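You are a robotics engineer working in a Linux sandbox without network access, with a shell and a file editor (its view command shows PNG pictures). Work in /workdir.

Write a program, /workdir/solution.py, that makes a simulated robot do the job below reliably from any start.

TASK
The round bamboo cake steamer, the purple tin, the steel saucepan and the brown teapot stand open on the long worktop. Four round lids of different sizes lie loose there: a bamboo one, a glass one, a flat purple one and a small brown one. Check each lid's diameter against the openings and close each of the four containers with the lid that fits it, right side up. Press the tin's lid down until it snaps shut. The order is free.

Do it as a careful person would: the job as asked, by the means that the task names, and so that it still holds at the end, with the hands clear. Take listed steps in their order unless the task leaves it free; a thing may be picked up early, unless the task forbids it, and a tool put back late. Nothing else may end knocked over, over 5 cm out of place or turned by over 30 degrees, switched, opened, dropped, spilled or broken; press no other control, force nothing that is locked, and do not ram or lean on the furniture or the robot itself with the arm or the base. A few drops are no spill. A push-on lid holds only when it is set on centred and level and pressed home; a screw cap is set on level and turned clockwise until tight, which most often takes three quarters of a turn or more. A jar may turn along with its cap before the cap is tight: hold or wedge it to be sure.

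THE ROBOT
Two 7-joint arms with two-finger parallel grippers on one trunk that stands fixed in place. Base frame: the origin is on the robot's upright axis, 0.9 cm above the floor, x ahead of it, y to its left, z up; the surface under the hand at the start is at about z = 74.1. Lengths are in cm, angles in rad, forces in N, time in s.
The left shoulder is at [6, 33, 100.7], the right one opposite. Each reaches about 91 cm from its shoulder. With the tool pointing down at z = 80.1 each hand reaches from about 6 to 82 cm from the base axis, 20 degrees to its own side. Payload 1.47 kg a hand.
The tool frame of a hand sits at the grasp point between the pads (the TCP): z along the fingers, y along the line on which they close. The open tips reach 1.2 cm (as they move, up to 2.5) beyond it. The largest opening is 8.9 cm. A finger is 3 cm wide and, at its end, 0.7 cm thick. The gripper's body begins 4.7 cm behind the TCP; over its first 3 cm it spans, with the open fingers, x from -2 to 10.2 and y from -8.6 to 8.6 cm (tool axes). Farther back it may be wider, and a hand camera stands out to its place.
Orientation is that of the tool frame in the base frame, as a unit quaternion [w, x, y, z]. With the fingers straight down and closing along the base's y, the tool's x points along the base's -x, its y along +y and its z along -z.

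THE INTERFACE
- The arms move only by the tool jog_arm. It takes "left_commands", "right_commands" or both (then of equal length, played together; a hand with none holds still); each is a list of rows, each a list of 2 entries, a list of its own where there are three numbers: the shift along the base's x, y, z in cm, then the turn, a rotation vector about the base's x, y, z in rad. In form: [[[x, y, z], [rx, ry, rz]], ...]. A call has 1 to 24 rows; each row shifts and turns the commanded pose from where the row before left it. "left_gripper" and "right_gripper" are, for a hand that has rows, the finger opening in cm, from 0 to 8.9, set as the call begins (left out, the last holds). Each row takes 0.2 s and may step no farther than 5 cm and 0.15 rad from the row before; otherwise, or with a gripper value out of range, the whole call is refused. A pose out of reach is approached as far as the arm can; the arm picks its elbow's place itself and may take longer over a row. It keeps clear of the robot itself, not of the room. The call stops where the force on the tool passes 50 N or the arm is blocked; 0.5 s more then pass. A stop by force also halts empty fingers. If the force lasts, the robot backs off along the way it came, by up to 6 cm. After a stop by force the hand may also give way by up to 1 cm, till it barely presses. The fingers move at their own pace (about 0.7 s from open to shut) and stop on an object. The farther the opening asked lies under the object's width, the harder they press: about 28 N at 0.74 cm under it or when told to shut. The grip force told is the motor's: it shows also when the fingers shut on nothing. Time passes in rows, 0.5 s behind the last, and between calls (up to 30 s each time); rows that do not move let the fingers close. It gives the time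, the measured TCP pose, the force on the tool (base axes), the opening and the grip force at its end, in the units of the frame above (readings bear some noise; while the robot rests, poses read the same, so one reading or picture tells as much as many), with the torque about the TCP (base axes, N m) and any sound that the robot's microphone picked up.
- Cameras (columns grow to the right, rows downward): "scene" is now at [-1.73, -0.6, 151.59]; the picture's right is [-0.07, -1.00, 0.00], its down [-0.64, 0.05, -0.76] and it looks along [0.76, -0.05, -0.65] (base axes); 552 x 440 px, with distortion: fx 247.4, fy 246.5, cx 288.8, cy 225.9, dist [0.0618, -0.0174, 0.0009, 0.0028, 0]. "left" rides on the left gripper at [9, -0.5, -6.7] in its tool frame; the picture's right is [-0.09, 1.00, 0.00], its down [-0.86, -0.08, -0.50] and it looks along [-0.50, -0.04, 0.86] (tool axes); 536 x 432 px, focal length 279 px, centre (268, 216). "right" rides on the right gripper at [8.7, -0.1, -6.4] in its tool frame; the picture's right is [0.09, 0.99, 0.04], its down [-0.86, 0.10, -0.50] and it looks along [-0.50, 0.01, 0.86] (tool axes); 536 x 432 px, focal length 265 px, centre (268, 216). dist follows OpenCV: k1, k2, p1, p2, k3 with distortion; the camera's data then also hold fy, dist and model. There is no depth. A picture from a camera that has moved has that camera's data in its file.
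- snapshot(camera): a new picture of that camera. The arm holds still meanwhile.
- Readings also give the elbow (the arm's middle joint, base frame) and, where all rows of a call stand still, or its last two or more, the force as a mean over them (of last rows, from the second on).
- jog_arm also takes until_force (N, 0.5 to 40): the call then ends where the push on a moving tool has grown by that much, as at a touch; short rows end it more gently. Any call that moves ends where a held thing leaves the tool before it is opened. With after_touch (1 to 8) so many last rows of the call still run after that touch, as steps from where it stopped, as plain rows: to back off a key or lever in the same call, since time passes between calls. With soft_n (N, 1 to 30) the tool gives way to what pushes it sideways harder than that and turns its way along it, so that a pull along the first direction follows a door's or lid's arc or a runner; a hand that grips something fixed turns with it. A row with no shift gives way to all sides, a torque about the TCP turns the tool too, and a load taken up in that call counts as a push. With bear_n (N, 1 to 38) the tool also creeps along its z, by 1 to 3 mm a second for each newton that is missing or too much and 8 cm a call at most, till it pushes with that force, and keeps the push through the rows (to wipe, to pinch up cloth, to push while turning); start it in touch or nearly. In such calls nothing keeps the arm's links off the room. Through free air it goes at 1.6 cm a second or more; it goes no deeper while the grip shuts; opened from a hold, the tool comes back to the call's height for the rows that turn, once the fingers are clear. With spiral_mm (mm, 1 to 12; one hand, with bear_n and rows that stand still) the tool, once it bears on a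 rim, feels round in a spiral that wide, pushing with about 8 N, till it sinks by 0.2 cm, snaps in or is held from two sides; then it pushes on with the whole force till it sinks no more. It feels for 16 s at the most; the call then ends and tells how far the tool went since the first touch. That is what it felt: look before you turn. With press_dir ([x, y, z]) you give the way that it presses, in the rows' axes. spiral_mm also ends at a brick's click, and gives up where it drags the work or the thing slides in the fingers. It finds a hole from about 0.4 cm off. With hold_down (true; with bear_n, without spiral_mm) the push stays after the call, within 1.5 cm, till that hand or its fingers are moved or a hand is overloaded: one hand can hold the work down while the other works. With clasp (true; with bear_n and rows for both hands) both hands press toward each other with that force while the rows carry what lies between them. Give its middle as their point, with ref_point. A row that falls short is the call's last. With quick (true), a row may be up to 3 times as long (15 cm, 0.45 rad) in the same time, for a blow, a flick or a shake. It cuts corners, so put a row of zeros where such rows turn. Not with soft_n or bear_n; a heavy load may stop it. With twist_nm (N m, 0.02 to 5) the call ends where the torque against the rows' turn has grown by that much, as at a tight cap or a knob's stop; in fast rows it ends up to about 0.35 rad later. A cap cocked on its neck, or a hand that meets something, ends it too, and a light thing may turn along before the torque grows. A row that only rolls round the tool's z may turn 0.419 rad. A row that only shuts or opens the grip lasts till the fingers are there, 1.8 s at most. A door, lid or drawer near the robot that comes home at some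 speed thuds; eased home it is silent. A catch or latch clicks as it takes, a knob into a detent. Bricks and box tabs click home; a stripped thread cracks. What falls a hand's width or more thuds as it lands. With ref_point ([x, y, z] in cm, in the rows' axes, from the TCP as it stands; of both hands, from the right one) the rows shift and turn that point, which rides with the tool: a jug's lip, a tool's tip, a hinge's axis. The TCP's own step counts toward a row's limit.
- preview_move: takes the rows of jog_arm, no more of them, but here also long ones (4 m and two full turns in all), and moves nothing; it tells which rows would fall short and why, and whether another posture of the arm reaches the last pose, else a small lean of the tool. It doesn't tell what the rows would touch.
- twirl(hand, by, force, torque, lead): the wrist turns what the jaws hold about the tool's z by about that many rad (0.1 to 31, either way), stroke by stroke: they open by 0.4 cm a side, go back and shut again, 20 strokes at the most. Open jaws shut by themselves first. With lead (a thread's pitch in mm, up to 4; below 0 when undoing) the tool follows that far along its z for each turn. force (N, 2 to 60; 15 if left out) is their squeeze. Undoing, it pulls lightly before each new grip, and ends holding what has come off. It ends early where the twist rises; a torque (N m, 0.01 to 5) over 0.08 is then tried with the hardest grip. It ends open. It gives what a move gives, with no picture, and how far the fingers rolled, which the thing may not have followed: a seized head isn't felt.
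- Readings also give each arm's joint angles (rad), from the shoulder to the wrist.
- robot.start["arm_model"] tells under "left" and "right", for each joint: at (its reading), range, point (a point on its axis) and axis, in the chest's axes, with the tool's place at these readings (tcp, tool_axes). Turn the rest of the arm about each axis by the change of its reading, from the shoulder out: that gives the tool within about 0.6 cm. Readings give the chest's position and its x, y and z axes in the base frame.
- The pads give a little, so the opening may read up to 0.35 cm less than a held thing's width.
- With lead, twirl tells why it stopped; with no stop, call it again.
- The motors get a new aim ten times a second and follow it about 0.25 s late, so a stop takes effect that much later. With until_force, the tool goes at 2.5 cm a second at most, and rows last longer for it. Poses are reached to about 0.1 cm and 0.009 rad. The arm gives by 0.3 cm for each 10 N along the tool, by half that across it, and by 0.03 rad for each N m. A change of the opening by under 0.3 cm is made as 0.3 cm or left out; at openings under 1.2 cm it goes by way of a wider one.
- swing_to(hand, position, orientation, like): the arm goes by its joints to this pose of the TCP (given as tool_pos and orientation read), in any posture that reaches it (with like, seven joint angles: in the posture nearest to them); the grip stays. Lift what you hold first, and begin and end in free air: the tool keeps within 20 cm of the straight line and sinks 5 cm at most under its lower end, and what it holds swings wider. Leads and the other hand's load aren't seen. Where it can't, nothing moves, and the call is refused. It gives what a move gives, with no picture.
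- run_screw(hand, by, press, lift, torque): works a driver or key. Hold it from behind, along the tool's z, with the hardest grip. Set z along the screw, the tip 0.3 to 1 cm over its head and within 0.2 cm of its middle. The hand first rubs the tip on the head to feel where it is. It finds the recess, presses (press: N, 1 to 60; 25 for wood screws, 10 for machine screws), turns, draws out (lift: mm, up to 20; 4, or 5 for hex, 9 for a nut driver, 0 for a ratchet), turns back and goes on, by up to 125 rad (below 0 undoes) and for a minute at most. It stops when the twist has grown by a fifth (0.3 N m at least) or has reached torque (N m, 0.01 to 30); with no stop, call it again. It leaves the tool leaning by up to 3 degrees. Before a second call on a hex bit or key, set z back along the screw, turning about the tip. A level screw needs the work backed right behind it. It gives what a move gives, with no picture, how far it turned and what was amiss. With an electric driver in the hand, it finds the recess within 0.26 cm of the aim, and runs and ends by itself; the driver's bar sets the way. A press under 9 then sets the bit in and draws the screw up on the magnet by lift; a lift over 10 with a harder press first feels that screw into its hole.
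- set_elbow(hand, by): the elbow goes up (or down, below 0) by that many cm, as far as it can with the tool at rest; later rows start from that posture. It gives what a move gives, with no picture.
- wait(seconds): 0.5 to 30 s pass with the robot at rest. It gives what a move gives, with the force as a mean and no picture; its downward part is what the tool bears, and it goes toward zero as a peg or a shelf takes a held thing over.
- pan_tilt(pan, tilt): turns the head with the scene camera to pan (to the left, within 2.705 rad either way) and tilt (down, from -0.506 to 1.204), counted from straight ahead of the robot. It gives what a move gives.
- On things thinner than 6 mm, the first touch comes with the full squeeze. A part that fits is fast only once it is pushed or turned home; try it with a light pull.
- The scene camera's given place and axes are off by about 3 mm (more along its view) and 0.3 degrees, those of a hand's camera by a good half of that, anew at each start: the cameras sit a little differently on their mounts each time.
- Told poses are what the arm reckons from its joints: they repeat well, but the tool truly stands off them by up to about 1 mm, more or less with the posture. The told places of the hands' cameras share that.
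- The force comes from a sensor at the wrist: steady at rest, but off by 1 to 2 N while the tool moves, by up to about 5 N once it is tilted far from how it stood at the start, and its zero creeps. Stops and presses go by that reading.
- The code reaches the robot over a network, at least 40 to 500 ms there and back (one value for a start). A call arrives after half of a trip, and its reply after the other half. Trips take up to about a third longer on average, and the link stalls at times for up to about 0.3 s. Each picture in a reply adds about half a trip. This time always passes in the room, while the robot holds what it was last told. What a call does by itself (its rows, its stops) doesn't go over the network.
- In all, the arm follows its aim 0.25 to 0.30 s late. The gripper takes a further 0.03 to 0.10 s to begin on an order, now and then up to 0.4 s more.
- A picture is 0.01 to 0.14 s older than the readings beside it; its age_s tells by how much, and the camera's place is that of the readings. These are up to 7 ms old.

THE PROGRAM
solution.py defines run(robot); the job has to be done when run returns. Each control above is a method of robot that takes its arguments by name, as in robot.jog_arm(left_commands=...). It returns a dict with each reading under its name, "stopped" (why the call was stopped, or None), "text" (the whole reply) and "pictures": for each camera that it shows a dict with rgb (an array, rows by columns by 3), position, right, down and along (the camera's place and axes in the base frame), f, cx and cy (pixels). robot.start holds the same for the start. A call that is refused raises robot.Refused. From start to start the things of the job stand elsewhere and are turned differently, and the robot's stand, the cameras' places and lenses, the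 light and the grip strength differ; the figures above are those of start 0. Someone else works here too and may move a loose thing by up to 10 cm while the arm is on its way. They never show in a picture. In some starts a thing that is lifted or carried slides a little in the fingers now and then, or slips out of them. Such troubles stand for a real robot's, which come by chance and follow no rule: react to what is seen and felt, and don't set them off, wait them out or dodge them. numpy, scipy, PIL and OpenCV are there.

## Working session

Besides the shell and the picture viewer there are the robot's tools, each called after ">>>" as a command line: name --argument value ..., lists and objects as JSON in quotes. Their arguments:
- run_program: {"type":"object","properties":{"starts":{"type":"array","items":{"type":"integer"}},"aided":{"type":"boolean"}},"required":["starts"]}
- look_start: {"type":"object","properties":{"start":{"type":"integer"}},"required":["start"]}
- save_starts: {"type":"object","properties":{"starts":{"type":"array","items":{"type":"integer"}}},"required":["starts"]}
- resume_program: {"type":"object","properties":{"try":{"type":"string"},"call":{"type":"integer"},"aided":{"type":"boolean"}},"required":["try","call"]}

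Start 0 reads:
time_s: 0.0
left_tool_pos: [40.78, 21.85, 107.82]
left_orientation: [0.0, 0.0, 1.0, 0.0]
left_force: [0.0, 0.0, 0.0]
left_moment: [0.0, 0.0, 0.0]
left_grip_width: 8.88
left_grip_force: 0.1
left_joint angles: [1.583, -0.744, -0.867, 2.063, -0.543, 1.609, -2.297]
left_elbow: [10.2, 50.32, 124.59]
right_tool_pos: [43.3, -16.44, 105.98]
right_orientation: [0.0, 0.0, 1.0, 0.0]
right_force: [0.0, 0.0, 0.0]
right_moment: [0.0, 0.0, 0.0]
right_grip_width: 8.88
right_grip_force: 0.3
right_joint angles: [1.621, -0.496, -0.96, 2.009, -0.405, 1.443, -2.363]
right_elbow: [10.9, -44.1, 127.89]
chest position: [0.01, -0.01, 100.71]
chest axes: [[1.0, 0.0003, 0.0], [-0.0003, 1.0, 0.0], [0.0, 0.0, 1.0]]
head pan, tilt: [-0.072, 0.702]
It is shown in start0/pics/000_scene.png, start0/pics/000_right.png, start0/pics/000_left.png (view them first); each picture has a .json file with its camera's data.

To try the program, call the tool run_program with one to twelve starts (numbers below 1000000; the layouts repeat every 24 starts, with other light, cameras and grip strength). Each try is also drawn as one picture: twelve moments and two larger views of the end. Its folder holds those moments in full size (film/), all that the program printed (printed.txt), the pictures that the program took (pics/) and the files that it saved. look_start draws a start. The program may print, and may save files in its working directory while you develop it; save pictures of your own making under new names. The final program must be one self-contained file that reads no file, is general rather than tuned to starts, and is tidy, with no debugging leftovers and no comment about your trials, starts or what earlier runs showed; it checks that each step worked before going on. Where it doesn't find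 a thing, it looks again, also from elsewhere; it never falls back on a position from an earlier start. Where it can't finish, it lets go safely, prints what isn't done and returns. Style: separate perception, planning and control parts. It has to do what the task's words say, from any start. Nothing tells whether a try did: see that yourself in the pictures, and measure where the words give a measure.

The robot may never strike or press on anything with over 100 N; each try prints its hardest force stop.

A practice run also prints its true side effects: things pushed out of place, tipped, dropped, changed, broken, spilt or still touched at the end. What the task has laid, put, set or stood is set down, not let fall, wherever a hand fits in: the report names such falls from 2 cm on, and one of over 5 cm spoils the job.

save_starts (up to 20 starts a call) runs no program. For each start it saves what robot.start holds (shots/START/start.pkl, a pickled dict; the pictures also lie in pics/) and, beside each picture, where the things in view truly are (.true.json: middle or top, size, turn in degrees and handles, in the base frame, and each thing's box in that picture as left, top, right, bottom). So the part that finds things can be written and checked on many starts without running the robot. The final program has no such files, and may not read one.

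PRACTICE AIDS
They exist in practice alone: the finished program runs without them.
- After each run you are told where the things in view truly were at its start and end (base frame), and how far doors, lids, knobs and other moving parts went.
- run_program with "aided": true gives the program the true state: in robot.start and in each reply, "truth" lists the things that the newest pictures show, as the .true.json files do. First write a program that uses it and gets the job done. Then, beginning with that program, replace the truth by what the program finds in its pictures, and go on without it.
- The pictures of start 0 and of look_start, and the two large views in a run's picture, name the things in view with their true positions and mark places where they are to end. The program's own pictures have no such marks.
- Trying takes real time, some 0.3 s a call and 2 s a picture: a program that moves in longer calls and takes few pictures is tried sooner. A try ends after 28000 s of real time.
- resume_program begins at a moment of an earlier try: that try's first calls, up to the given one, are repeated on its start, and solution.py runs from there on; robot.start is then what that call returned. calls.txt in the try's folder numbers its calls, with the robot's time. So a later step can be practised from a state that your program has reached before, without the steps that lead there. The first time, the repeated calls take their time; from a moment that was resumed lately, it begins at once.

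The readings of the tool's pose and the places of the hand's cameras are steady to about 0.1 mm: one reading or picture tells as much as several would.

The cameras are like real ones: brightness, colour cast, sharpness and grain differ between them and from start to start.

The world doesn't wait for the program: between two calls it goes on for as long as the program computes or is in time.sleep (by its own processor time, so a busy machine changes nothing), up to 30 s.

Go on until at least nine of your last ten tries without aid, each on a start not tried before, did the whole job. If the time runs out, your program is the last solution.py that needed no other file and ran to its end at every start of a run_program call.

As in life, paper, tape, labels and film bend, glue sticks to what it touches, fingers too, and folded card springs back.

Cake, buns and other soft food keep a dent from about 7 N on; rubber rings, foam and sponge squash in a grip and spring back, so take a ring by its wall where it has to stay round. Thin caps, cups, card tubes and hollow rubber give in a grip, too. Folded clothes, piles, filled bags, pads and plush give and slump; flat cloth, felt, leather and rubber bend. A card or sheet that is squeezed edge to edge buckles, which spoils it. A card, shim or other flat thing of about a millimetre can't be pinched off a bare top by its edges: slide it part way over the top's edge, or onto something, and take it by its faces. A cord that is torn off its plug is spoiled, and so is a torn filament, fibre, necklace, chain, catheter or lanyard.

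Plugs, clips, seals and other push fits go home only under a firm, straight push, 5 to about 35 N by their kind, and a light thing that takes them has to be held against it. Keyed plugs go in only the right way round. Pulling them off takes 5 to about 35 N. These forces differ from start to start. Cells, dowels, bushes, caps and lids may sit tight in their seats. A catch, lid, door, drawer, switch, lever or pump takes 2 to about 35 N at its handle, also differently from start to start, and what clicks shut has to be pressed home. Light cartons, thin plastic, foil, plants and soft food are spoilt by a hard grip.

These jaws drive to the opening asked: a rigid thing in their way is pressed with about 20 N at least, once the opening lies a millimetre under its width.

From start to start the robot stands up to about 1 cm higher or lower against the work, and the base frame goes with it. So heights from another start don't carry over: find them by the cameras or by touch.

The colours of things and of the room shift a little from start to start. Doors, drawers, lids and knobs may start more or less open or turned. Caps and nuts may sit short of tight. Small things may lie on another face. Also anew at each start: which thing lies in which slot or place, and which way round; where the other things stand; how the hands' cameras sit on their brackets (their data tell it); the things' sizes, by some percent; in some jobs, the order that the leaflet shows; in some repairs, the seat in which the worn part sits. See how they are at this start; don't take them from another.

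```bash
cd /workdir; ls -laR . | head -50; cat start0/pics/*.json; nproc; python3 -c "import cv2, scipy, numpy; print(cv2.__version__, scipy.__version__, numpy.__version__)"; pip list 2>/dev/null
```

```text
.:
total 16
drwxr-xr-x  4 agent agent 4096 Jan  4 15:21 .
drwxr-xr-x 22 root  root  4096 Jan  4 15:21 ..
drwxr-xr-x  2 agent agent 4096 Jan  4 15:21 pics
drwxr-xr-x  3 agent agent 4096 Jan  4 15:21 start0

./pics:
total 8
drwxr-xr-x 2 agent agent 4096 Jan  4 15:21 .
drwxr-xr-x 4 agent agent 4096 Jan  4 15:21 ..

./start0:
total 12
drwxr-xr-x 3 agent agent 4096 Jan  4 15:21 .
drwxr-xr-x 4 agent agent 4096 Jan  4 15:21 ..
drwxr-xr-x 2 agent agent 4096 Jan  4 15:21 pics

./start0/pics:
total 1064
drwxr-xr-x 2 agent agent   4096 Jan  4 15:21 .
drwxr-xr-x 3 agent agent   4096 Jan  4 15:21 ..
-rw-r--r-- 1 agent agent    197 Jan  1  1970 000_left.json
-rw-r--r-- 1 agent agent 374590 Jan  1  1970 000_left.png
-rw-r--r-- 1 agent agent    194 Jan  1  1970 000_right.json
-rw-r--r-- 1 agent agent 320021 Jan  1  1970 000_right.png
-rw-r--r-- 1 agent agent    274 Jan  1  1970 000_scene.json
-rw-r--r-- 1 agent agent 368126 Jan  1  1970 000_scene.png
{"position": [31.78, 21.34, 114.54], "right": [0.0885, 0.9961, 0.0036], "down": [0.8603, -0.0782, 0.5038], "along": [0.5022, -0.0415, -0.8638], "f": 279.1, "cx": 268.0, "cy": 216.0, "age_s": 0.078}{"position": [34.67, -16.51, 112.24], "right": [-0.0896, 0.995, -0.044], "down": [0.86, 0.0997, 0.5006], "along": [0.5025, 0.0071, -0.8646], "f": 265.1, "cx": 268.0, "cy": 216.0, "age_s": 0.099}{"position": [-1.73, -0.6, 151.59], "right": [-0.0706, -0.9975, 0.0], "down": [-0.6445, 0.0456, -0.7632], "along": [0.7613, -0.0539, -0.6461], "f": 247.4, "cx": 288.8, "cy": 225.9, "fy": 246.5, "dist": [0.0618, -0.0174, 0.0009, 0.0028, 0], "model": "radial",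 "age_s": 0.108}2
4.12.0 1.16.1 2.3.5
```

View /workdir/start0/pics/000_scene.png

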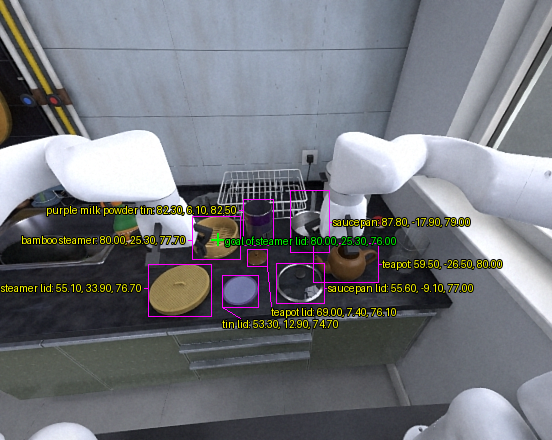

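View /workdir/start0/pics/000_right.png

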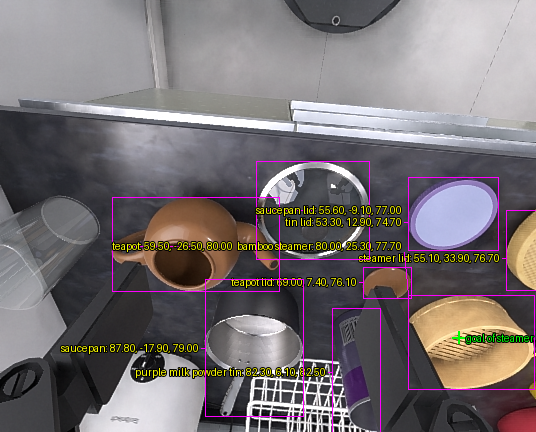

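View /workdir/start0/pics/000_left.png

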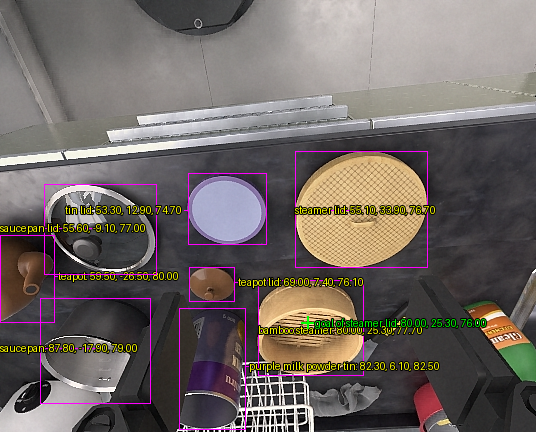

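>>> save_starts --starts '[0,1,2,3,4,5,6,7,8,9,10,11,12,13,14,15,16,17,18,19]'

```text
shots/0: start.pkl, pics/000_scene.true.json, pics/000_right.true.json, pics/000_left.true.json
shots/1: start.pkl, pics/000_scene.true.json, pics/000_right.true.json, pics/000_left.true.json
shots/2: start.pkl, pics/000_scene.true.json, pics/000_right.true.json, pics/000_left.true.json
shots/3: start.pkl, pics/000_scene.true.json, pics/000_right.true.json, pics/000_left.true.json
shots/4: start.pkl, pics/000_scene.true.json, pics/000_right.true.json, pics/000_left.true.json
shots/5: start.pkl, pics/000_scene.true.json, pics/000_right.true.json, pics/000_left.true.json
shots/6: start.pkl, pics/000_scene.true.json, pics/000_right.true.json, pics/000_left.true.json
shots/7: start.pkl, pics/000_scene.true.json, pics/000_right.true.json, pics/000_left.true.json
shots/8: start.pkl, pics/000_scene.true.json, pics/000_right.true.json, pics/000_left.true.json
shots/9: start.pkl, pics/000_scene.true.json, pics/000_right.true.json, pics/000_left.true.json
shots/10: start.pkl, pics/000_scene.true.json, pics/000_right.true.json, pics/000_left.true.json
shots/11: start.pkl, pics/000_scene.true.json, pics/000_right.true.json, pics/000_left.true.json
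shots/12: start.pkl, pics/000_scene.true.json, pics/000_right.true.json, pics/000_left.true.json
shots/13: start.pkl, pics/000_scene.true.json, pics/000_right.true.json, pics/000_left.true.json
shots/14: start.pkl, pics/000_scene.true.json, pics/000_right.true.json, pics/000_left.true.json
shots/15: start.pkl, pics/000_scene.true.json, pics/000_right.true.json, pics/000_left.true.json
shots/16: start.pkl, pics/000_scene.true.json, pics/000_right.true.json, pics/000_left.true.json
shots/17: start.pkl, pics/000_scene.true.json, pics/000_right.true.json, pics/000_left.true.json
shots/18: start.pkl, pics/000_scene.true.json, pics/000_right.true.json, pics/000_left.true.json
shots/19: start.pkl, pics/000_scene.true.json, pics/000_right.true.json, pics/000_left.true.json
```

>>> save_starts --starts '[20,21,22,23]'

```text
shots/20: start.pkl, pics/000_scene.true.json, pics/000_right.true.json, pics/000_left.true.json
shots/21: start.pkl, pics/000_scene.true.json, pics/000_right.true.json, pics/000_left.true.json
shots/22: start.pkl, pics/000_scene.true.json, pics/000_right.true.json, pics/000_left.true.json
shots/23: start.pkl, pics/000_scene.true.json, pics/000_right.true.json, pics/000_left.true.json
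```

```bash
cd /workdir; ls shots/0 shots/0/pics; cat shots/0/pics/000_scene.true.json; echo; python3 -c "
import pickle,numpy as np
d=pickle.load(open('shots/0/start.pkl','rb'))
for k,v in d.items():
    if k=='pictures':
        for c,p in v.items(): print(c,{a:(b if a!='rgb' else b.shape) for a,b in p.items()})
    else: print(k,repr(v))
"
```

```text
shots/0:
pics
start.pkl

shots/0/pics:
000_left.json
000_left.png
000_left.true.json
000_right.json
000_right.png
000_right.true.json
000_scene.json
000_scene.png
000_scene.true.json
{"time_s": 0.0, "things": [{"name": "steamer lid", "centre": [55.1, 33.9, 76.7], "size": [20.0, 20.0, 5.1], "yaw": -89.0, "tilt": 0, "foot_top_z": [74.1, 79.2], "handles": [[55.1, 33.9, 79.1]], "box": [148, 264, 211, 316]}, {"name": "bamboo steamer", "centre": [80.0, 25.3, 77.7], "size": [20.0, 20.0, 7.1], "yaw": -103.0, "tilt": 0, "foot_top_z": [74.1, 81.2], "box": [192, 216, 240, 259]}, {"name": "purple milk powder tin", "centre": [82.3, 6.1, 82.5], "size": [11.8, 11.8, 16.8], "yaw": -175.0, "tilt": 0, "foot_top_z": [74.1, 90.9], "box": [243, 199, 273, 245]}, {"name": "teapot lid", "centre": [69.0, 7.4, 76.1], "size": [8.6, 8.6, 4.0], "yaw": 9.0, "tilt": 0, "foot_top_z": [74.1, 78.1], "handles": [[69.0, 7.4, 77.7]], "box": [247, 249, 267, 266]}, {"name": "teapot", "centre": [59.5, -26.5, 80.0], "size": [25.3, 14.0, 11.9], "yaw": -81.0, "tilt": 0, "foot_top_z": [74.1, 86.0], "handles": [[61.3, -38.5, 80.9]], "box": [313, 243, 378, 282]}, {"name": "saucepan lid", "centre": [55.6, -9.1, 77.0], "size": [18.0, 18.0, 5.8], "yaw": -89.0, "tilt": 0, "foot_top_z": [74.1, 80.0], "handles": [[55.6, -9.1, 79.4]], "box": [276, 263, 324, 303]}, {"name": "saucepan", "centre": [87.8, -17.9, 79.0], "size": [34.4, 17.8, 9.7], "yaw": -12.0, "tilt": 0, "foot_top_z":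 [74.1, 83.9], "handles": [[98.5, -20.1, 82.6]], "box": [290, 190, 329, 252]}, {"name": "tin lid", "centre": [53.3, 12.9, 74.7], "size": [12.8, 12.7, 1.2], "yaw": -89.0, "tilt": 0, "foot_top_z": [74.1, 75.3], "box": [222, 275, 258, 307]}]}
stopped None
text 'time_s: 0.0\nleft_tool_pos: [40.78, 21.85, 107.82]\nleft_orientation: [0.0, 0.0, 1.0, 0.0]\nleft_force: [0.0, 0.0, 0.0]\nleft_moment: [0.0, 0.0, 0.0]\nleft_grip_width: 8.88\nleft_grip_force: 0.1\nleft_joint angles: [1.583, -0.744, -0.867, 2.063, -0.543, 1.609, -2.297]\nleft_elbow: [10.2, 50.32, 124.59]\nright_tool_pos: [43.3, -16.44, 105.98]\nright_orientation: [0.0, 0.0, 1.0, 0.0]\nright_force: [0.0, 0.0, 0.0]\nright_moment: [0.0, 0.0, 0.0]\nright_grip_width: 8.88\nright_grip_force: 0.3\nright_joint angles: [1.621, -0.496, -0.96, 2.009, -0.405, 1.443, -2.363]\nright_elbow: [10.9, -44.1, 127.89]\nchest position: [0.01, -0.01, 100.71]\nchest axes: [[1.0, 0.0003, 0.0], [-0.0003, 1.0, 0.0], [0.0, 0.0, 1.0]]\nhead pan, tilt: [-0.072, 0.702]'
time_s 0.0
left_tool_pos [40.78, 21.85, 107.82]
left_orientation [0.0, 0.0, 1.0, 0.0]
left_force [0.0, 0.0, 0.0]
left_moment [0.0, 0.0, 0.0]
left_grip_width 8.88
left_grip_force 0.1
left_joint angles [1.583, -0.744, -0.867, 2.063, -0.543, 1.609, -2.297]
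left_elbow [10.2, 50.32, 124.59]
right_tool_pos [43.3, -16.44, 105.98]
right_orientation [0.0, 0.0, 1.0, 0.0]
right_force [0.0, 0.0, 0.0]
right_moment [0.0, 0.0, 0.0]
right_grip_width 8.88
right_grip_force 0.3
right_joint angles [1.621, -0.496, -0.96, 2.009, -0.405, 1.443, -2.363]
right_elbow [10.9, -44.1, 127.89]
chest position [0.01, -0.01, 100.71]
chest axes [[1.0, 0.0003, 0.0], [-0.0003, 1.0, 0.0], [0.0, 0.0, 1.0]]
head pan, tilt [-0.072, 0.702]
scene {'position': array([ -1.73,  -0.6 , 151.59]), 'right': array([-0.0706, -0.9975,  0.    ]), 'down': array([-0.6445,  0.0456, -0.7632]), 'along': array([ 0.7613, -0.0539, -0.6461]), 'f': 247.4, 'cx': 288.8, 'cy': 225.9, 'fy': 246.5, 'dist': array([ 0.0618, -0.0174,  0.0009,  0.0028,  0.    ]), 'model': 'radial', 'age_s': 0.108, 'rgb': (440, 552, 3)}
right {'position': array([ 34.67, -16.51, 112.24]), 'right': array([-0.0896,  0.995 , -0.044 ]), 'down': array([0.86  , 0.0997, 0.5006]), 'along': array([ 0.5025,  0.0071, -0.8646]), 'f': 265.1, 'cx': 268.0, 'cy': 216.0, 'age_s': 0.099, 'rgb': (432, 536, 3)}
left {'position': array([ 31.78,  21.34, 114.54]), 'right': array([0.0885, 0.9961, 0.0036]), 'down': array([ 0.8603, -0.0782,  0.5038]), 'along': array([ 0.5022, -0.0415, -0.8638]), 'f': 279.1, 'cx': 268.0, 'cy': 216.0, 'age_s': 0.078, 'rgb': (432, 536, 3)}
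arm_model {'left': {'at': [1.58389, -0.74299, -0.8683, 2.06228, -0.5428, 1.60884, -2.29633], 'range': [[-3.05433, 3.05433], [-2.02458, 2.05949], [-3.05433, 3.05433], [-0.05236, 3.15905], [-3.05433, 3.05433], [-1.65806, 3.10669], [-3.05433, 3.05433]], 'point': [[6.0, 33.0, 0.0], [6.0, 33.0, 0.0], [6.26, 52.82, 21.58], [10.23, 50.27, 23.87], [35.77, 27.51, 31.8], [35.77, 27.51, 31.8], [40.82, 21.83, 22.1]], 'axis': [[0.0, 0.0, -1.0], [0.9999, -0.0131, 0.0], [-0.0088, -0.6764, -0.7365], [0.6535, 0.5536, -0.5163], [-0.6632, 0.7475, -0.0378], [0.7481, 0.6636, -0.0001], [0.0002, -0.0002, 1.0]], 'slides': [False, False, False, False, False, False, False], 'tcp': [40.81, 21.83, 7.12], 'tool_axes': [[-1.0, -0.0001, 0.0002], [-0.0001, 1.0, 0.0002], [-0.0002, 0.0002, -1.0]]}, 'right': {'at': [1.62193, -0.4962, -0.95976, 2.00887, -0.40404, 1.44409, -2.36387], 'range': [[-3.05433, 3.05433], [-2.02458, 2.05949], [-3.05433, 3.05433], [-0.05236, 3.15905], [-3.05433, 3.05433], [-1.65806, 3.10669], [-3.05433, 3.05433]], 'point': [[6.0, -33.0, 0.0], [6.0, -33.0, 0.0], [6.71, -46.93, 25.77], [10.87, -44.07, 27.2], [37.87, -21.78, 29.96], [37.87, -21.78, 29.96], [43.29, -16.44, 20.27]], 'axis': [[0.0, 0.0, 1.0], [-0.9987, -0.0511, 0.0], [0.0243, -0.4754, 0.8794], [-0.6097, 0.6901, 0.3899], [0.7071, 0.6958, -0.1258], [-0.7014, 0.7128, -0.0001], [0.0005, 0.0003, -1.0]], 'slides': [False, False, False, False, False, False, False], 'tcp': [43.29, -16.44, 5.29], 'tool_axes': [[-1.0, 0.0004, -0.0005], [0.0004, 1.0, 0.0003], [0.0005, 0.0003, -1.0]]}}
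```

```bash
cd /workdir; cat > tru.py <<'E'
import json,glob
def truth(s):
    d={}
    for c in ['scene','left','right']:
        for t in json.load(open(f'shots/{s}/pics/000_{c}.true.json'))['things']:
            d[t['name']]=t
    return d
if __name__=='__main__':
    names=set()
    for s in range(24): names|=set(truth(s))
    for n in sorted(names):
        print(n)
        for s in range(24):
            t=truth(s).get(n)
            if t: print(' ',s,t['centre'],t['size'],t['yaw'],t['tilt'],t['foot_top_z'],t.get('handles',''), {k:v for k,v in t.items() if k not in('name','centre','size','yaw','tilt','foot_top_z','handles','box')} or '')
E
python3 tru.py
```

```text
bamboo steamer
  0 [80.0, 25.3, 77.7] [20.0, 20.0, 7.1] -103.0 0 [74.1, 81.2]  
  1 [72.7, 14.0, 78.0] [20.0, 20.0, 7.1] -76.0 0 [74.4, 81.5]  
  2 [75.5, 28.2, 79.1] [20.0, 20.0, 7.1] -68.0 0 [75.5, 82.6]  
  3 [67.9, 31.1, 78.0] [20.0, 20.0, 7.1] -74.0 0 [74.5, 81.6]  
  4 [74.9, 16.3, 79.5] [20.0, 20.0, 7.1] -97.0 0 [76.0, 83.1]  
  5 [74.5, 16.3, 78.9] [20.0, 20.0, 7.1] -88.0 0 [75.3, 82.4]  
  6 [72.7, 23.0, 79.3] [20.0, 20.0, 7.1] -77.0 0 [75.7, 82.8]  
  7 [71.2, 19.4, 79.0] [20.0, 20.0, 7.1] -102.0 0 [75.5, 82.6]  
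  8 [76.7, 26.0, 77.8] [20.0, 20.0, 7.1] 17.0 0 [74.2, 81.4]  
  9 [74.9, 21.6, 79.4] [20.0, 20.0, 7.1] -74.0 0 [75.8, 82.9]  
  10 [79.5, 14.1, 77.6] [20.0, 20.0, 7.1] -83.0 0 [74.1, 81.2]  
  11 [78.0, 15.2, 78.9] [20.0, 20.0, 7.1] -104.0 0 [75.3, 82.4]  
  12 [71.7, 21.8, 79.4] [20.0, 20.0, 7.1] -95.0 0 [75.8, 82.9]  
  13 [78.9, 16.9, 79.5] [20.0, 20.0, 7.1] -87.0 0 [75.9, 83.1]  
  14 [74.3, 9.9, 77.6] [20.0, 20.0, 7.1] 164.0 0 [74.1, 81.2]  
  15 [71.8, 21.1, 78.6] [20.0, 20.0, 7.1] -80.0 0 [75.0, 82.2]  
  16 [73.6, 20.1, 78.7] [20.0, 20.0, 7.1] -102.0 0 [75.1, 82.2]  
  17 [72.6, 30.1, 78.8] [20.0, 20.0, 7.1] -76.0 0 [75.2, 82.3]  
  18 [70.6, 23.9, 79.2] [20.0, 20.0, 7.1] -75.0 0 [75.6, 82.8]  
  19 [76.1, 18.5, 78.2] [20.0, 20.0, 7.1] -94.0 0 [74.7, 81.8]  
  20 [80.6, 18.9, 78.5] [20.0, 20.0, 7.1] -89.0 0 [75.0, 82.1]  
  21 [77.9, 5.7, 79.0] [20.0, 20.0, 7.1] -94.0 0 [75.4, 82.5]  
  22 [75.5, 21.9, 78.7] [20.0, 20.0, 7.1] -70.0 0 [75.1, 82.2]  
  23 [70.5, 27.6, 78.2] [20.0, 20.0, 7.1] -103.0 0 [74.6, 81.7]  
measuring jug
  15 [50.1, -47.9, 82.3] [17.3, 12.0, 14.5] -55.0 0 [75.0, 89.5] [[54.7, -54.5, 83.0]] 
  18 [68.0, -45.7, 82.9] [17.3, 12.0, 14.5] -103.0 0 [75.6, 90.2] [[66.2, -53.5, 83.6]] 
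purple milk powder tin
  0 [82.3, 6.1, 82.5] [11.8, 11.8, 16.8] -175.0 0 [74.1, 90.9]  
  1 [74.3, -9.7, 82.8] [11.8, 11.8, 16.8] -75.0 0 [74.4, 91.2]  
  2 [79.1, 10.3, 83.9] [11.8, 11.8, 16.8] -92.0 0 [75.5, 92.3]  
  3 [75.7, 8.7, 82.9] [11.8, 11.8, 16.8] 94.0 0 [74.5, 91.3]  
  4 [76.7, -5.1, 84.4] [11.8, 11.8, 16.8] -93.0 0 [76.0, 92.8]  
  5 [74.6, -6.6, 83.7] [11.8, 11.8, 16.8] 152.0 0 [75.3, 92.1]  
  6 [74.4, -1.2, 84.1] [11.8, 11.8, 16.8] 5.0 0 [75.7, 92.5]  
  7 [73.1, -1.1, 83.9] [11.8, 11.8, 16.8] -89.0 0 [75.5, 92.3]  
  8 [80.6, 6.3, 82.6] [11.8, 11.8, 16.8] -88.0 0 [74.2, 91.0]  
  9 [78.5, 3.1, 84.2] [11.8, 11.8, 16.8] -173.0 0 [75.8, 92.6]  
  10 [78.2, -4.2, 82.5] [11.8, 11.8, 16.8] -17.0 0 [74.1, 90.9]  
  11 [81.2, -2.2, 83.7] [11.8, 11.8, 16.8] 174.0 0 [75.3, 92.1]  
  12 [73.4, 3.8, 84.2] [11.8, 11.8, 16.8] -87.0 0 [75.8, 92.6]  
  13 [78.0, -1.1, 84.3] [11.8, 11.8, 16.8] 178.0 0 [75.9, 92.7]  
  14 [76.0, -7.3, 82.5] [11.8, 11.8, 16.8] -95.0 0 [74.1, 90.9]  
  15 [75.0, -2.5, 83.4] [11.8, 11.8, 16.8] -106.0 0 [75.0, 91.8]  
  16 [73.1, -1.5, 83.5] [11.8, 11.8, 16.8] -94.0 0 [75.1, 91.9]  
  17 [75.4, 11.6, 83.6] [11.8, 11.8, 16.8] -37.0 0 [75.2, 92.0]  
  18 [74.7, 5.0, 84.0] [11.8, 11.8, 16.8] -128.0 0 [75.6, 92.4]  
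  19 [79.6, -1.9, 83.1] [11.8, 11.8, 16.8] -87.0 0 [74.7, 91.5]  
  20 [78.8, -5.6, 83.4] [11.8, 11.8, 16.8] 94.0 0 [75.0, 91.8]  
  21 [75.8, -13.7, 83.8] [11.8, 11.8, 16.8] 172.0 0 [75.4, 92.2]  
  22 [79.2, 1.3, 83.5] [11.8, 11.8, 16.8] -89.0 0 [75.1, 91.9]  
  23 [71.9, 6.0, 83.0] [11.8, 11.8, 16.8] -94.0 0 [74.6, 91.4]  
saucepan
  0 [87.8, -17.9, 79.0] [34.4, 17.8, 9.7] -12.0 0 [74.1, 83.9] [[98.5, -20.1, 82.6]] 
  1 [78.0, -30.9, 79.3] [34.4, 17.8, 9.7] -3.0 0 [74.4, 84.1] [[88.9, -31.5, 82.9]] 
  2 [89.6, -14.4, 80.4] [34.4, 17.8, 9.7] 5.0 0 [75.5, 85.3] [[100.4, -13.5, 84.0]] 
  3 [85.0, -9.3, 79.3] [34.4, 17.8, 9.7] -1.0 0 [74.5, 84.2] [[95.9, -9.4, 83.0]] 
  4 [83.3, -24.9, 80.9] [34.4, 17.8, 9.7] -16.0 0 [76.0, 85.7] [[93.8, -28.0, 84.5]] 
  5 [82.5, -25.2, 80.2] [34.4, 17.8, 9.7] -2.0 0 [75.3, 85.0] [[93.4, -25.5, 83.8]] 
  6 [82.2, -18.5, 80.6] [34.4, 17.8, 9.7] -5.0 0 [75.7, 85.5] [[93.1, -19.5, 84.2]] 
  7 [79.3, -22.3, 80.3] [34.4, 17.8, 9.7] -2.0 0 [75.5, 85.2] [[90.2, -22.5, 84.0]] 
  8 [87.6, -14.1, 79.1] [34.4, 17.8, 9.7] -7.0 0 [74.2, 84.0] [[98.4, -15.5, 82.8]] 
  9 [87.2, -20.9, 80.7] [34.4, 17.8, 9.7] -3.0 0 [75.8, 85.6] [[98.1, -21.5, 84.3]] 
  10 [85.4, -27.2, 78.9] [34.4, 17.8, 9.7] -13.0 0 [74.1, 83.8] [[96.0, -29.7, 82.6]] 
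  11 [85.8, -25.8, 80.2] [34.4, 17.8, 9.7] -7.0 0 [75.3, 85.1] [[96.6, -27.2, 83.8]] 
  12 [86.1, -19.0, 80.7] [34.4, 17.8, 9.7] -3.0 0 [75.8, 85.5] [[97.0, -19.6, 84.3]] 
  13 [89.8, -24.7, 80.8] [34.4, 17.8, 9.7] -4.0 0 [75.9, 85.7] [[100.7, -25.4, 84.4]] 
  14 [79.5, -30.5, 79.0] [34.4, 17.8, 9.7] -4.0 0 [74.1, 83.8] [[90.4, -31.3, 82.6]] 
  15 [79.9, -22.5, 79.9] [34.4, 17.8, 9.7] 2.0 0 [75.0, 84.8] [[90.8, -22.1, 83.6]] 
  16 [80.5, -22.9, 80.0] [34.4, 17.8, 9.7] -12.0 0 [75.1, 84.9] [[91.2, -25.2, 83.6]] 
  17 [85.3, -10.8, 80.1] [34.4, 17.8, 9.7] -1.0 0 [75.2, 84.9] [[96.2, -11.0, 83.7]] 
  18 [87.2, -16.6, 80.5] [34.4, 17.8, 9.7] -2.0 0 [75.6, 85.4] [[98.1, -17.1, 84.2]] 
  19 [87.7, -23.3, 79.5] [34.4, 17.8, 9.7] -8.0 0 [74.7, 84.4] [[98.5, -24.9, 83.2]] 
  20 [85.8, -25.3, 79.9] [34.4, 17.8, 9.7] -13.0 0 [75.0, 84.7] [[96.5, -27.7, 83.5]] 
  21 [84.8, -36.3, 80.3] [34.4, 17.8, 9.7] -17.0 0 [75.4, 85.2] [[95.2, -39.5, 83.9]] 
  22 [85.9, -20.7, 80.0] [34.4, 17.8, 9.7] 3.0 0 [75.1, 84.9] [[96.9, -20.2, 83.6]] 
  23 [80.5, -14.5, 79.5] [34.4, 17.8, 9.7] 1.0 0 [74.6, 84.4] [[91.4, -14.3, 83.1]] 
saucepan lid
  0 [55.6, -9.1, 77.0] [18.0, 18.0, 5.8] -89.0 0 [74.1, 80.0] [[55.6, -9.1, 79.4]] 
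  1 [46.4, -17.8, 77.3] [18.0, 18.0, 5.8] -95.0 0 [74.4, 80.2] [[46.4, -17.8, 79.6]] 
  2 [55.0, -6.4, 78.4] [18.0, 18.0, 5.8] -86.0 0 [75.5, 81.4] [[55.0, -6.4, 80.8]] 
  3 [49.0, -5.0, 77.4] [18.0, 18.0, 5.8] -84.0 0 [74.5, 80.3] [[49.0, -5.0, 79.7]] 
  4 [50.1, -15.8, 78.9] [18.0, 18.0, 5.8] -93.0 0 [76.0, 81.8] [[50.1, -15.8, 81.2]] 
  5 [49.4, -15.4, 78.2] [18.0, 18.0, 5.8] -91.0 0 [75.3, 81.1] [[49.4, -15.4, 80.5]] 
  6 [50.8, -10.6, 78.6] [18.0, 18.0, 5.8] -87.0 0 [75.7, 81.6] [[50.8, -10.6, 81.0]] 
  7 [47.4, -13.7, 78.4] [18.0, 18.0, 5.8] -89.0 0 [75.5, 81.3] [[47.4, -13.7, 80.7]] 
  8 [55.1, -6.7, 77.2] [18.0, 18.0, 5.8] -88.0 0 [74.2, 80.1] [[55.1, -6.7, 79.5]] 
  9 [54.3, -13.4, 78.7] [18.0, 18.0, 5.8] -85.0 0 [75.8, 81.7] [[54.3, -13.4, 81.1]] 
  10 [52.8, -17.0, 77.0] [18.0, 18.0, 5.8] -94.0 0 [74.1, 79.9] [[52.8, -17.0, 79.3]] 
  11 [52.3, -15.9, 78.2] [18.0, 18.0, 5.8] -94.0 0 [75.3, 81.2] [[52.3, -15.9, 80.6]] 
  12 [51.6, -13.7, 78.7] [18.0, 18.0, 5.8] -85.0 0 [75.8, 81.6] [[51.6, -13.7, 81.0]] 
  13 [54.7, -16.3, 78.9] [18.0, 18.0, 5.8] -88.0 0 [75.9, 81.8] [[54.7, -16.3, 81.2]] 
  14 [49.1, -17.1, 77.0] [18.0, 18.0, 5.8] -95.0 0 [74.1, 79.9] [[49.1, -17.1, 79.3]] 
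  15 [47.9, -11.3, 78.0] [18.0, 18.0, 5.8] -92.0 0 [75.0, 80.9] [[47.9, -11.3, 80.3]] 
  16 [46.4, -11.7, 78.0] [18.0, 18.0, 5.8] -94.0 0 [75.1, 81.0] [[46.4, -11.7, 80.4]] 
  17 [51.4, -4.2, 78.1] [18.0, 18.0, 5.8] -84.0 0 [75.2, 81.0] [[51.4, -4.2, 80.4]] 
  18 [51.5, -11.0, 78.6] [18.0, 18.0, 5.8] -84.0 0 [75.7, 81.5] [[51.5, -11.0, 80.9]] 
  19 [54.2, -15.2, 77.6] [18.0, 18.0, 5.8] -87.0 0 [74.7, 80.5] [[54.2, -15.2, 79.9]] 
  20 [53.5, -12.6, 77.9] [18.0, 18.0, 5.8] -94.0 0 [75.0, 80.8] [[53.5, -12.6, 80.2]] 
  21 [51.1, -23.2, 78.3] [18.0, 18.0, 5.8] -96.0 0 [75.4, 81.3] [[51.1, -23.2, 80.7]] 
  22 [53.4, -11.1, 78.0] [18.0, 18.0, 5.8] -89.0 0 [75.1, 81.0] [[53.4, -11.1, 80.4]] 
  23 [48.7, -7.0, 77.5] [18.0, 18.0, 5.8] -87.0 0 [74.6, 80.5] [[48.7, -7.0, 79.9]] 
steamer lid
  0 [55.1, 33.9, 76.7] [20.0, 20.0, 5.1] -89.0 0 [74.1, 79.2] [[55.1, 33.9, 79.1]] 
  1 [51.7, 23.7, 77.0] [20.0, 20.0, 5.1] -12.0 0 [74.4, 79.5] [[51.7, 23.7, 79.4]] 
  2 [51.5, 33.4, 78.1] [20.0, 20.0, 5.1] -177.0 0 [75.5, 80.6] [[51.5, 33.4, 80.5]] 
  3 [40.6, 48.4, 77.0] [20.0, 20.0, 5.1] 5.0 0 [74.5, 79.6] [[40.6, 48.4, 79.4]] 
  4 [51.4, 32.4, 78.5] [20.0, 20.0, 5.1] 10.0 0 [76.0, 81.1] [[51.4, 32.4, 81.0]] 
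  5 [50.4, 27.6, 77.9] [20.0, 20.0, 5.1] -91.0 0 [75.3, 80.4] [[50.4, 27.6, 80.3]] 
  6 [46.3, 41.6, 78.3] [20.0, 20.0, 5.1] 100.0 0 [75.7, 80.8] [[46.3, 41.6, 80.7]] 
  7 [43.7, 36.7, 78.0] [20.0, 20.0, 5.1] 12.0 0 [75.5, 80.6] [[43.7, 36.7, 80.4]] 
  8 [52.1, 42.9, 76.8] [20.0, 20.0, 5.1] 7.0 0 [74.2, 79.4] [[52.1, 42.9, 79.2]] 
  9 [47.0, 37.8, 78.4] [20.0, 20.0, 5.1] 76.0 0 [75.8, 81.0] [[47.0, 37.8, 80.8]] 
  10 [54.2, 35.5, 76.6] [20.0, 20.0, 5.1] 123.0 0 [74.1, 79.2] [[54.2, 35.5, 79.0]] 
  11 [53.7, 34.4, 77.9] [20.0, 20.0, 5.1] 130.0 0 [75.3, 80.5] [[53.7, 34.4, 80.3]] 
  12 [49.3, 37.6, 78.4] [20.0, 20.0, 5.1] 0.0 0 [75.8, 80.9] [[49.3, 37.6, 80.8]] 
  13 [51.6, 36.3, 78.5] [20.0, 20.0, 5.1] 27.0 0 [75.9, 81.1] [[51.6, 36.3, 80.9]] 
  14 [51.2, 23.9, 76.6] [20.0, 20.0, 5.1] -10.0 0 [74.1, 79.2] [[51.2, 23.9, 79.1]] 
  15 [48.8, 41.0, 77.6] [20.0, 20.0, 5.1] 22.0 0 [75.0, 80.2] [[48.8, 41.0, 80.0]] 
  16 [49.0, 38.0, 77.7] [20.0, 20.0, 5.1] 169.0 0 [75.1, 80.3] [[49.0, 38.0, 80.1]] 
  17 [45.4, 41.4, 77.8] [20.0, 20.0, 5.1] 20.0 0 [75.2, 80.3] [[45.4, 41.4, 80.2]] 
  18 [47.3, 42.1, 78.2] [20.0, 20.0, 5.1] 94.0 0 [75.7, 80.8] [[47.3, 42.1, 80.6]] 
  19 [48.5, 33.2, 77.2] [20.0, 20.0, 5.1] 20.0 0 [74.7, 79.8] [[48.5, 33.2, 79.6]] 
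  20 [57.5, 34.1, 77.5] [20.0, 20.0, 5.1] 101.0 0 [75.0, 80.1] [[57.5, 34.1, 80.0]] 
  21 [54.7, 25.5, 78.0] [20.0, 20.0, 5.1] 70.0 0 [75.4, 80.6] [[54.7, 25.5, 80.4]] 
  22 [50.9, 34.2, 77.7] [20.0, 20.0, 5.1] 113.0 0 [75.1, 80.3] [[50.9, 34.2, 80.1]] 
  23 [47.8, 42.5, 77.2] [20.0, 20.0, 5.1] 176.0 0 [74.6, 79.7] [[47.8, 42.5, 79.6]] 
teapot
  0 [59.5, -26.5, 80.0] [25.3, 14.0, 11.9] -81.0 0 [74.1, 86.0] [[61.3, -38.5, 80.9]] 
  1 [43.6, -37.7, 80.3] [25.3, 14.0, 11.9] -27.0 0 [74.4, 86.3] [[54.4, -43.1, 81.2]] 
  2 [57.5, -23.0, 81.4] [25.3, 14.0, 11.9] -79.0 0 [75.5, 87.4] [[59.8, -34.8, 82.3]] 
  3 [51.0, -22.6, 80.4] [25.3, 14.0, 11.9] -72.0 0 [74.5, 86.3] [[54.7, -34.1, 81.3]] 
  4 [49.0, -35.9, 81.9] [25.3, 14.0, 11.9] -77.0 0 [76.0, 87.9] [[51.6, -47.6, 82.8]] 
  5 [49.5, -36.0, 81.2] [25.3, 14.0, 11.9] -103.0 0 [75.3, 87.2] [[46.7, -47.7, 82.1]] 
  6 [54.7, -29.8, 81.6] [25.3, 14.0, 11.9] -101.0 0 [75.7, 87.6] [[52.4, -41.6, 82.5]] 
  7 [47.3, -34.6, 81.4] [25.3, 14.0, 11.9] -76.0 0 [75.5, 87.3] [[50.3, -46.3, 82.3]] 
  8 [55.6, -25.4, 80.2] [25.3, 14.0, 11.9] -103.0 0 [74.2, 86.1] [[52.9, -37.1, 81.1]] 
  9 [56.5, -32.9, 81.8] [25.3, 14.0, 11.9] -66.0 0 [75.8, 87.7] [[61.3, -43.9, 82.6]] 
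  10 [46.2, -44.3, 80.0] [25.3, 14.0, 11.9] -95.0 0 [74.1, 85.9] [[45.0, -56.3, 80.9]] 
  11 [53.3, -36.8, 81.3] [25.3, 14.0, 11.9] -111.0 0 [75.3, 87.2] [[48.9, -48.1, 82.1]] 
  12 [56.7, -31.2, 81.7] [25.3, 14.0, 11.9] -71.0 0 [75.8, 87.7] [[60.5, -42.7, 82.6]] 
  13 [54.7, -36.6, 81.9] [25.3, 14.0, 11.9] -84.0 0 [75.9, 87.8] [[56.0, -48.6, 82.8]] 
  14 [46.6, -34.7, 80.0] [25.3, 14.0, 11.9] 18.0 0 [74.1, 86.0] [[58.0, -30.9, 80.9]] 
  15 [47.0, -30.8, 81.0] [25.3, 14.0, 11.9] -171.0 0 [75.0, 86.9] [[35.0, -32.7, 81.9]] 
  16 [46.8, -30.0, 81.1] [25.3, 14.0, 11.9] -179.0 0 [75.1, 87.0] [[34.7, -30.2, 81.9]] 
  17 [53.5, -25.4, 81.1] [25.3, 14.0, 11.9] -76.0 0 [75.2, 87.1] [[56.5, -37.1, 82.0]] 
  18 [54.8, -32.7, 81.6] [25.3, 14.0, 11.9] -90.0 0 [75.7, 87.5] [[54.7, -44.8, 82.5]] 
  19 [59.5, -33.0, 80.6] [25.3, 14.0, 11.9] -78.0 0 [74.7, 86.5] [[61.9, -44.8, 81.5]] 
  20 [51.9, -31.5, 80.9] [25.3, 14.0, 11.9] -102.0 0 [75.0, 86.9] [[49.4, -43.3, 81.8]] 
  21 [48.0, -43.0, 81.4] [25.3, 14.0, 11.9] -179.0 0 [75.4, 87.3] [[35.9, -43.2, 82.2]] 
  22 [55.7, -29.1, 81.1] [25.3, 14.0, 11.9] -86.0 0 [75.1, 87.0] [[56.5, -41.1, 81.9]] 
  23 [48.1, -29.2, 80.5] [25.3, 14.0, 11.9] 0.0 0 [74.6, 86.5] [[60.1, -29.2, 81.4]] 
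teapot lid
  0 [69.0, 7.4, 76.1] [8.6, 8.6, 4.0] 9.0 0 [74.1, 78.1] [[69.0, 7.4, 77.7]] 
  1 [58.6, -4.8, 76.4] [8.6, 8.6, 4.0] -95.0 0 [74.4, 78.4] [[58.6, -4.8, 78.0]] 
  2 [66.0, 11.3, 77.5] [8.6, 8.6, 4.0] -87.0 0 [75.5, 79.5] [[66.0, 11.3, 79.1]] 
  3 [59.5, 12.8, 76.5] [8.6, 8.6, 4.0] 176.0 0 [74.5, 78.5] [[59.5, 12.8, 78.0]] 
  4 [64.6, -1.2, 78.0] [8.6, 8.6, 4.0] 77.0 0 [76.0, 80.0] [[64.6, -1.2, 79.6]] 
  5 [60.7, -1.7, 77.3] [8.6, 8.6, 4.0] -91.0 0 [75.3, 79.3] [[60.7, -1.7, 78.9]] 
  6 [61.1, 3.9, 77.7] [8.6, 8.6, 4.0] -87.0 0 [75.7, 79.7] [[61.1, 3.9, 79.3]] 
  7 [58.1, 0.5, 77.5] [8.6, 8.6, 4.0] -89.0 0 [75.5, 79.5] [[58.1, 0.5, 79.0]] 
  8 [65.5, 7.7, 76.2] [8.6, 8.6, 4.0] -88.0 0 [74.2, 78.2] [[65.5, 7.7, 77.8]] 
  9 [64.0, 1.5, 77.8] [8.6, 8.6, 4.0] -85.0 0 [75.8, 79.8] [[64.0, 1.5, 79.4]] 
  10 [64.7, -3.8, 76.1] [8.6, 8.6, 4.0] -94.0 0 [74.1, 78.1] [[64.7, -3.8, 77.6]] 
  11 [66.7, -0.7, 77.3] [8.6, 8.6, 4.0] -179.0 0 [75.3, 79.3] [[66.7, -0.7, 78.9]] 
  12 [61.4, 1.1, 77.8] [8.6, 8.6, 4.0] -85.0 0 [75.8, 79.8] [[61.4, 1.1, 79.4]] 
  13 [65.3, -2.0, 77.9] [8.6, 8.6, 4.0] -88.0 0 [75.9, 79.9] [[65.3, -2.0, 79.5]] 
  14 [61.2, -4.1, 76.1] [8.6, 8.6, 4.0] -95.0 0 [74.1, 78.1] [[61.2, -4.1, 77.7]] 
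  15 [59.4, 2.3, 77.0] [8.6, 8.6, 4.0] -92.0 0 [75.0, 79.0] [[59.4, 2.3, 78.6]] 
  16 [58.7, 3.6, 77.1] [8.6, 8.6, 4.0] -72.0 0 [75.1, 79.1] [[58.7, 3.6, 78.7]] 
  17 [60.9, 10.9, 77.2] [8.6, 8.6, 4.0] -84.0 0 [75.2, 79.2] [[60.9, 10.9, 78.8]] 
  18 [60.8, 4.2, 77.7] [8.6, 8.6, 4.0] -84.0 0 [75.6, 79.7] [[60.8, 4.2, 79.2]] 
  19 [66.0, 0.9, 76.7] [8.6, 8.6, 4.0] -82.0 0 [74.7, 78.7] [[66.0, 0.9, 78.2]] 
  20 [65.5, 3.2, 77.0] [8.6, 8.6, 4.0] 173.0 0 [75.0, 79.0] [[65.5, 3.2, 78.6]] 
  21 [63.6, -10.5, 77.4] [8.6, 8.6, 4.0] -96.0 0 [75.4, 79.4] [[63.6, -10.5, 79.0]] 
  22 [64.1, 3.0, 77.1] [8.6, 8.6, 4.0] -89.0 0 [75.1, 79.1] [[64.1, 3.0, 78.7]] 
  23 [59.0, 7.5, 76.6] [8.6, 8.6, 4.0] -87.0 0 [74.6, 78.6] [[59.0, 7.5, 78.2]] 
tin lid
  0 [53.3, 12.9, 74.7] [12.8, 12.7, 1.2] -89.0 0 [74.1, 75.3]  
  1 [46.4, 4.3, 75.0] [12.8, 12.7, 1.2] -95.0 0 [74.4, 75.6]  
  2 [51.6, 15.5, 76.1] [12.8, 12.7, 1.2] -86.0 0 [75.5, 76.7]  
  3 [44.6, 16.6, 75.1] [12.8, 12.7, 1.2] -84.0 0 [74.5, 75.7]  
  4 [49.2, 6.3, 76.6] [12.8, 12.7, 1.2] -93.0 0 [76.0, 77.2]  
  5 [47.9, 6.6, 75.9] [12.8, 12.7, 1.2] -91.0 0 [75.3, 76.5]  
  6 [47.8, 11.3, 76.3] [12.8, 12.7, 1.2] -87.0 0 [75.7, 76.9]  
  7 [44.9, 8.2, 76.1] [12.8, 12.7, 1.2] -89.0 0 [75.5, 76.7]  
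  8 [52.2, 15.2, 74.8] [12.8, 12.7, 1.2] -88.0 0 [74.2, 75.4]  
  9 [50.4, 8.4, 76.4] [12.8, 12.7, 1.2] -85.0 0 [75.8, 77.0]  
  10 [52.2, 5.0, 74.7] [12.8, 12.7, 1.2] -94.0 0 [74.1, 75.3]  
  11 [51.8, 6.2, 75.9] [12.8, 12.7, 1.2] -94.0 0 [75.3, 76.5]  
  12 [47.8, 8.0, 76.4] [12.8, 12.7, 1.2] -85.0 0 [75.8, 77.0]  
  13 [52.1, 5.6, 76.5] [12.8, 12.7, 1.2] -88.0 0 [75.9, 77.1]  
  14 [49.0, 5.0, 74.7] [12.8, 12.7, 1.2] -95.0 0 [74.1, 75.3]  
  15 [46.6, 10.7, 75.6] [12.8, 12.7, 1.2] -92.0 0 [75.0, 76.2]  
  16 [45.9, 10.3, 75.7] [12.8, 12.7, 1.2] -94.0 0 [75.1, 76.3]  
  17 [47.1, 17.5, 75.8] [12.8, 12.7, 1.2] -84.0 0 [75.2, 76.4]  
  18 [47.0, 10.7, 76.3] [12.8, 12.7, 1.2] -84.0 0 [75.7, 76.9]  
  19 [51.1, 6.7, 75.3] [12.8, 12.7, 1.2] -87.0 0 [74.7, 75.9]  
  20 [53.1, 9.5, 75.6] [12.8, 12.7, 1.2] -94.0 0 [75.0, 76.2]  
  21 [51.5, -1.1, 76.0] [12.8, 12.7, 1.2] -96.0 0 [75.4, 76.6]  
  22 [51.0, 10.8, 75.7] [12.8, 12.7, 1.2] -89.0 0 [75.1, 76.3]  
  23 [45.6, 14.9, 75.2] [12.8, 12.7, 1.2] -87.0 0 [74.6, 75.8]  
```

```bash
cd /workdir; mkdir -p v; python3 -c "
import cv2,numpy as np
for k in range(2):
  ims=[]
  for s in range(12*k,12*k+12):
    im=cv2.imread(f'shots/{s}/pics/000_scene.png')[130:370,90:470]
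    im=cv2.resize(im,None,fx=1.6,fy=1.6,interpolation=cv2.INTER_CUBIC)
    cv2.putText(im,str(s),(5,25),0,0.9,(0,0,255),2)
    ims.append(im)
  cv2.imwrite(f'v/m{k}.png',np.vstack([np.hstack(ims[i:i+3]) for i in range(0,12,3)]))
"
```

```text
(no output)
```

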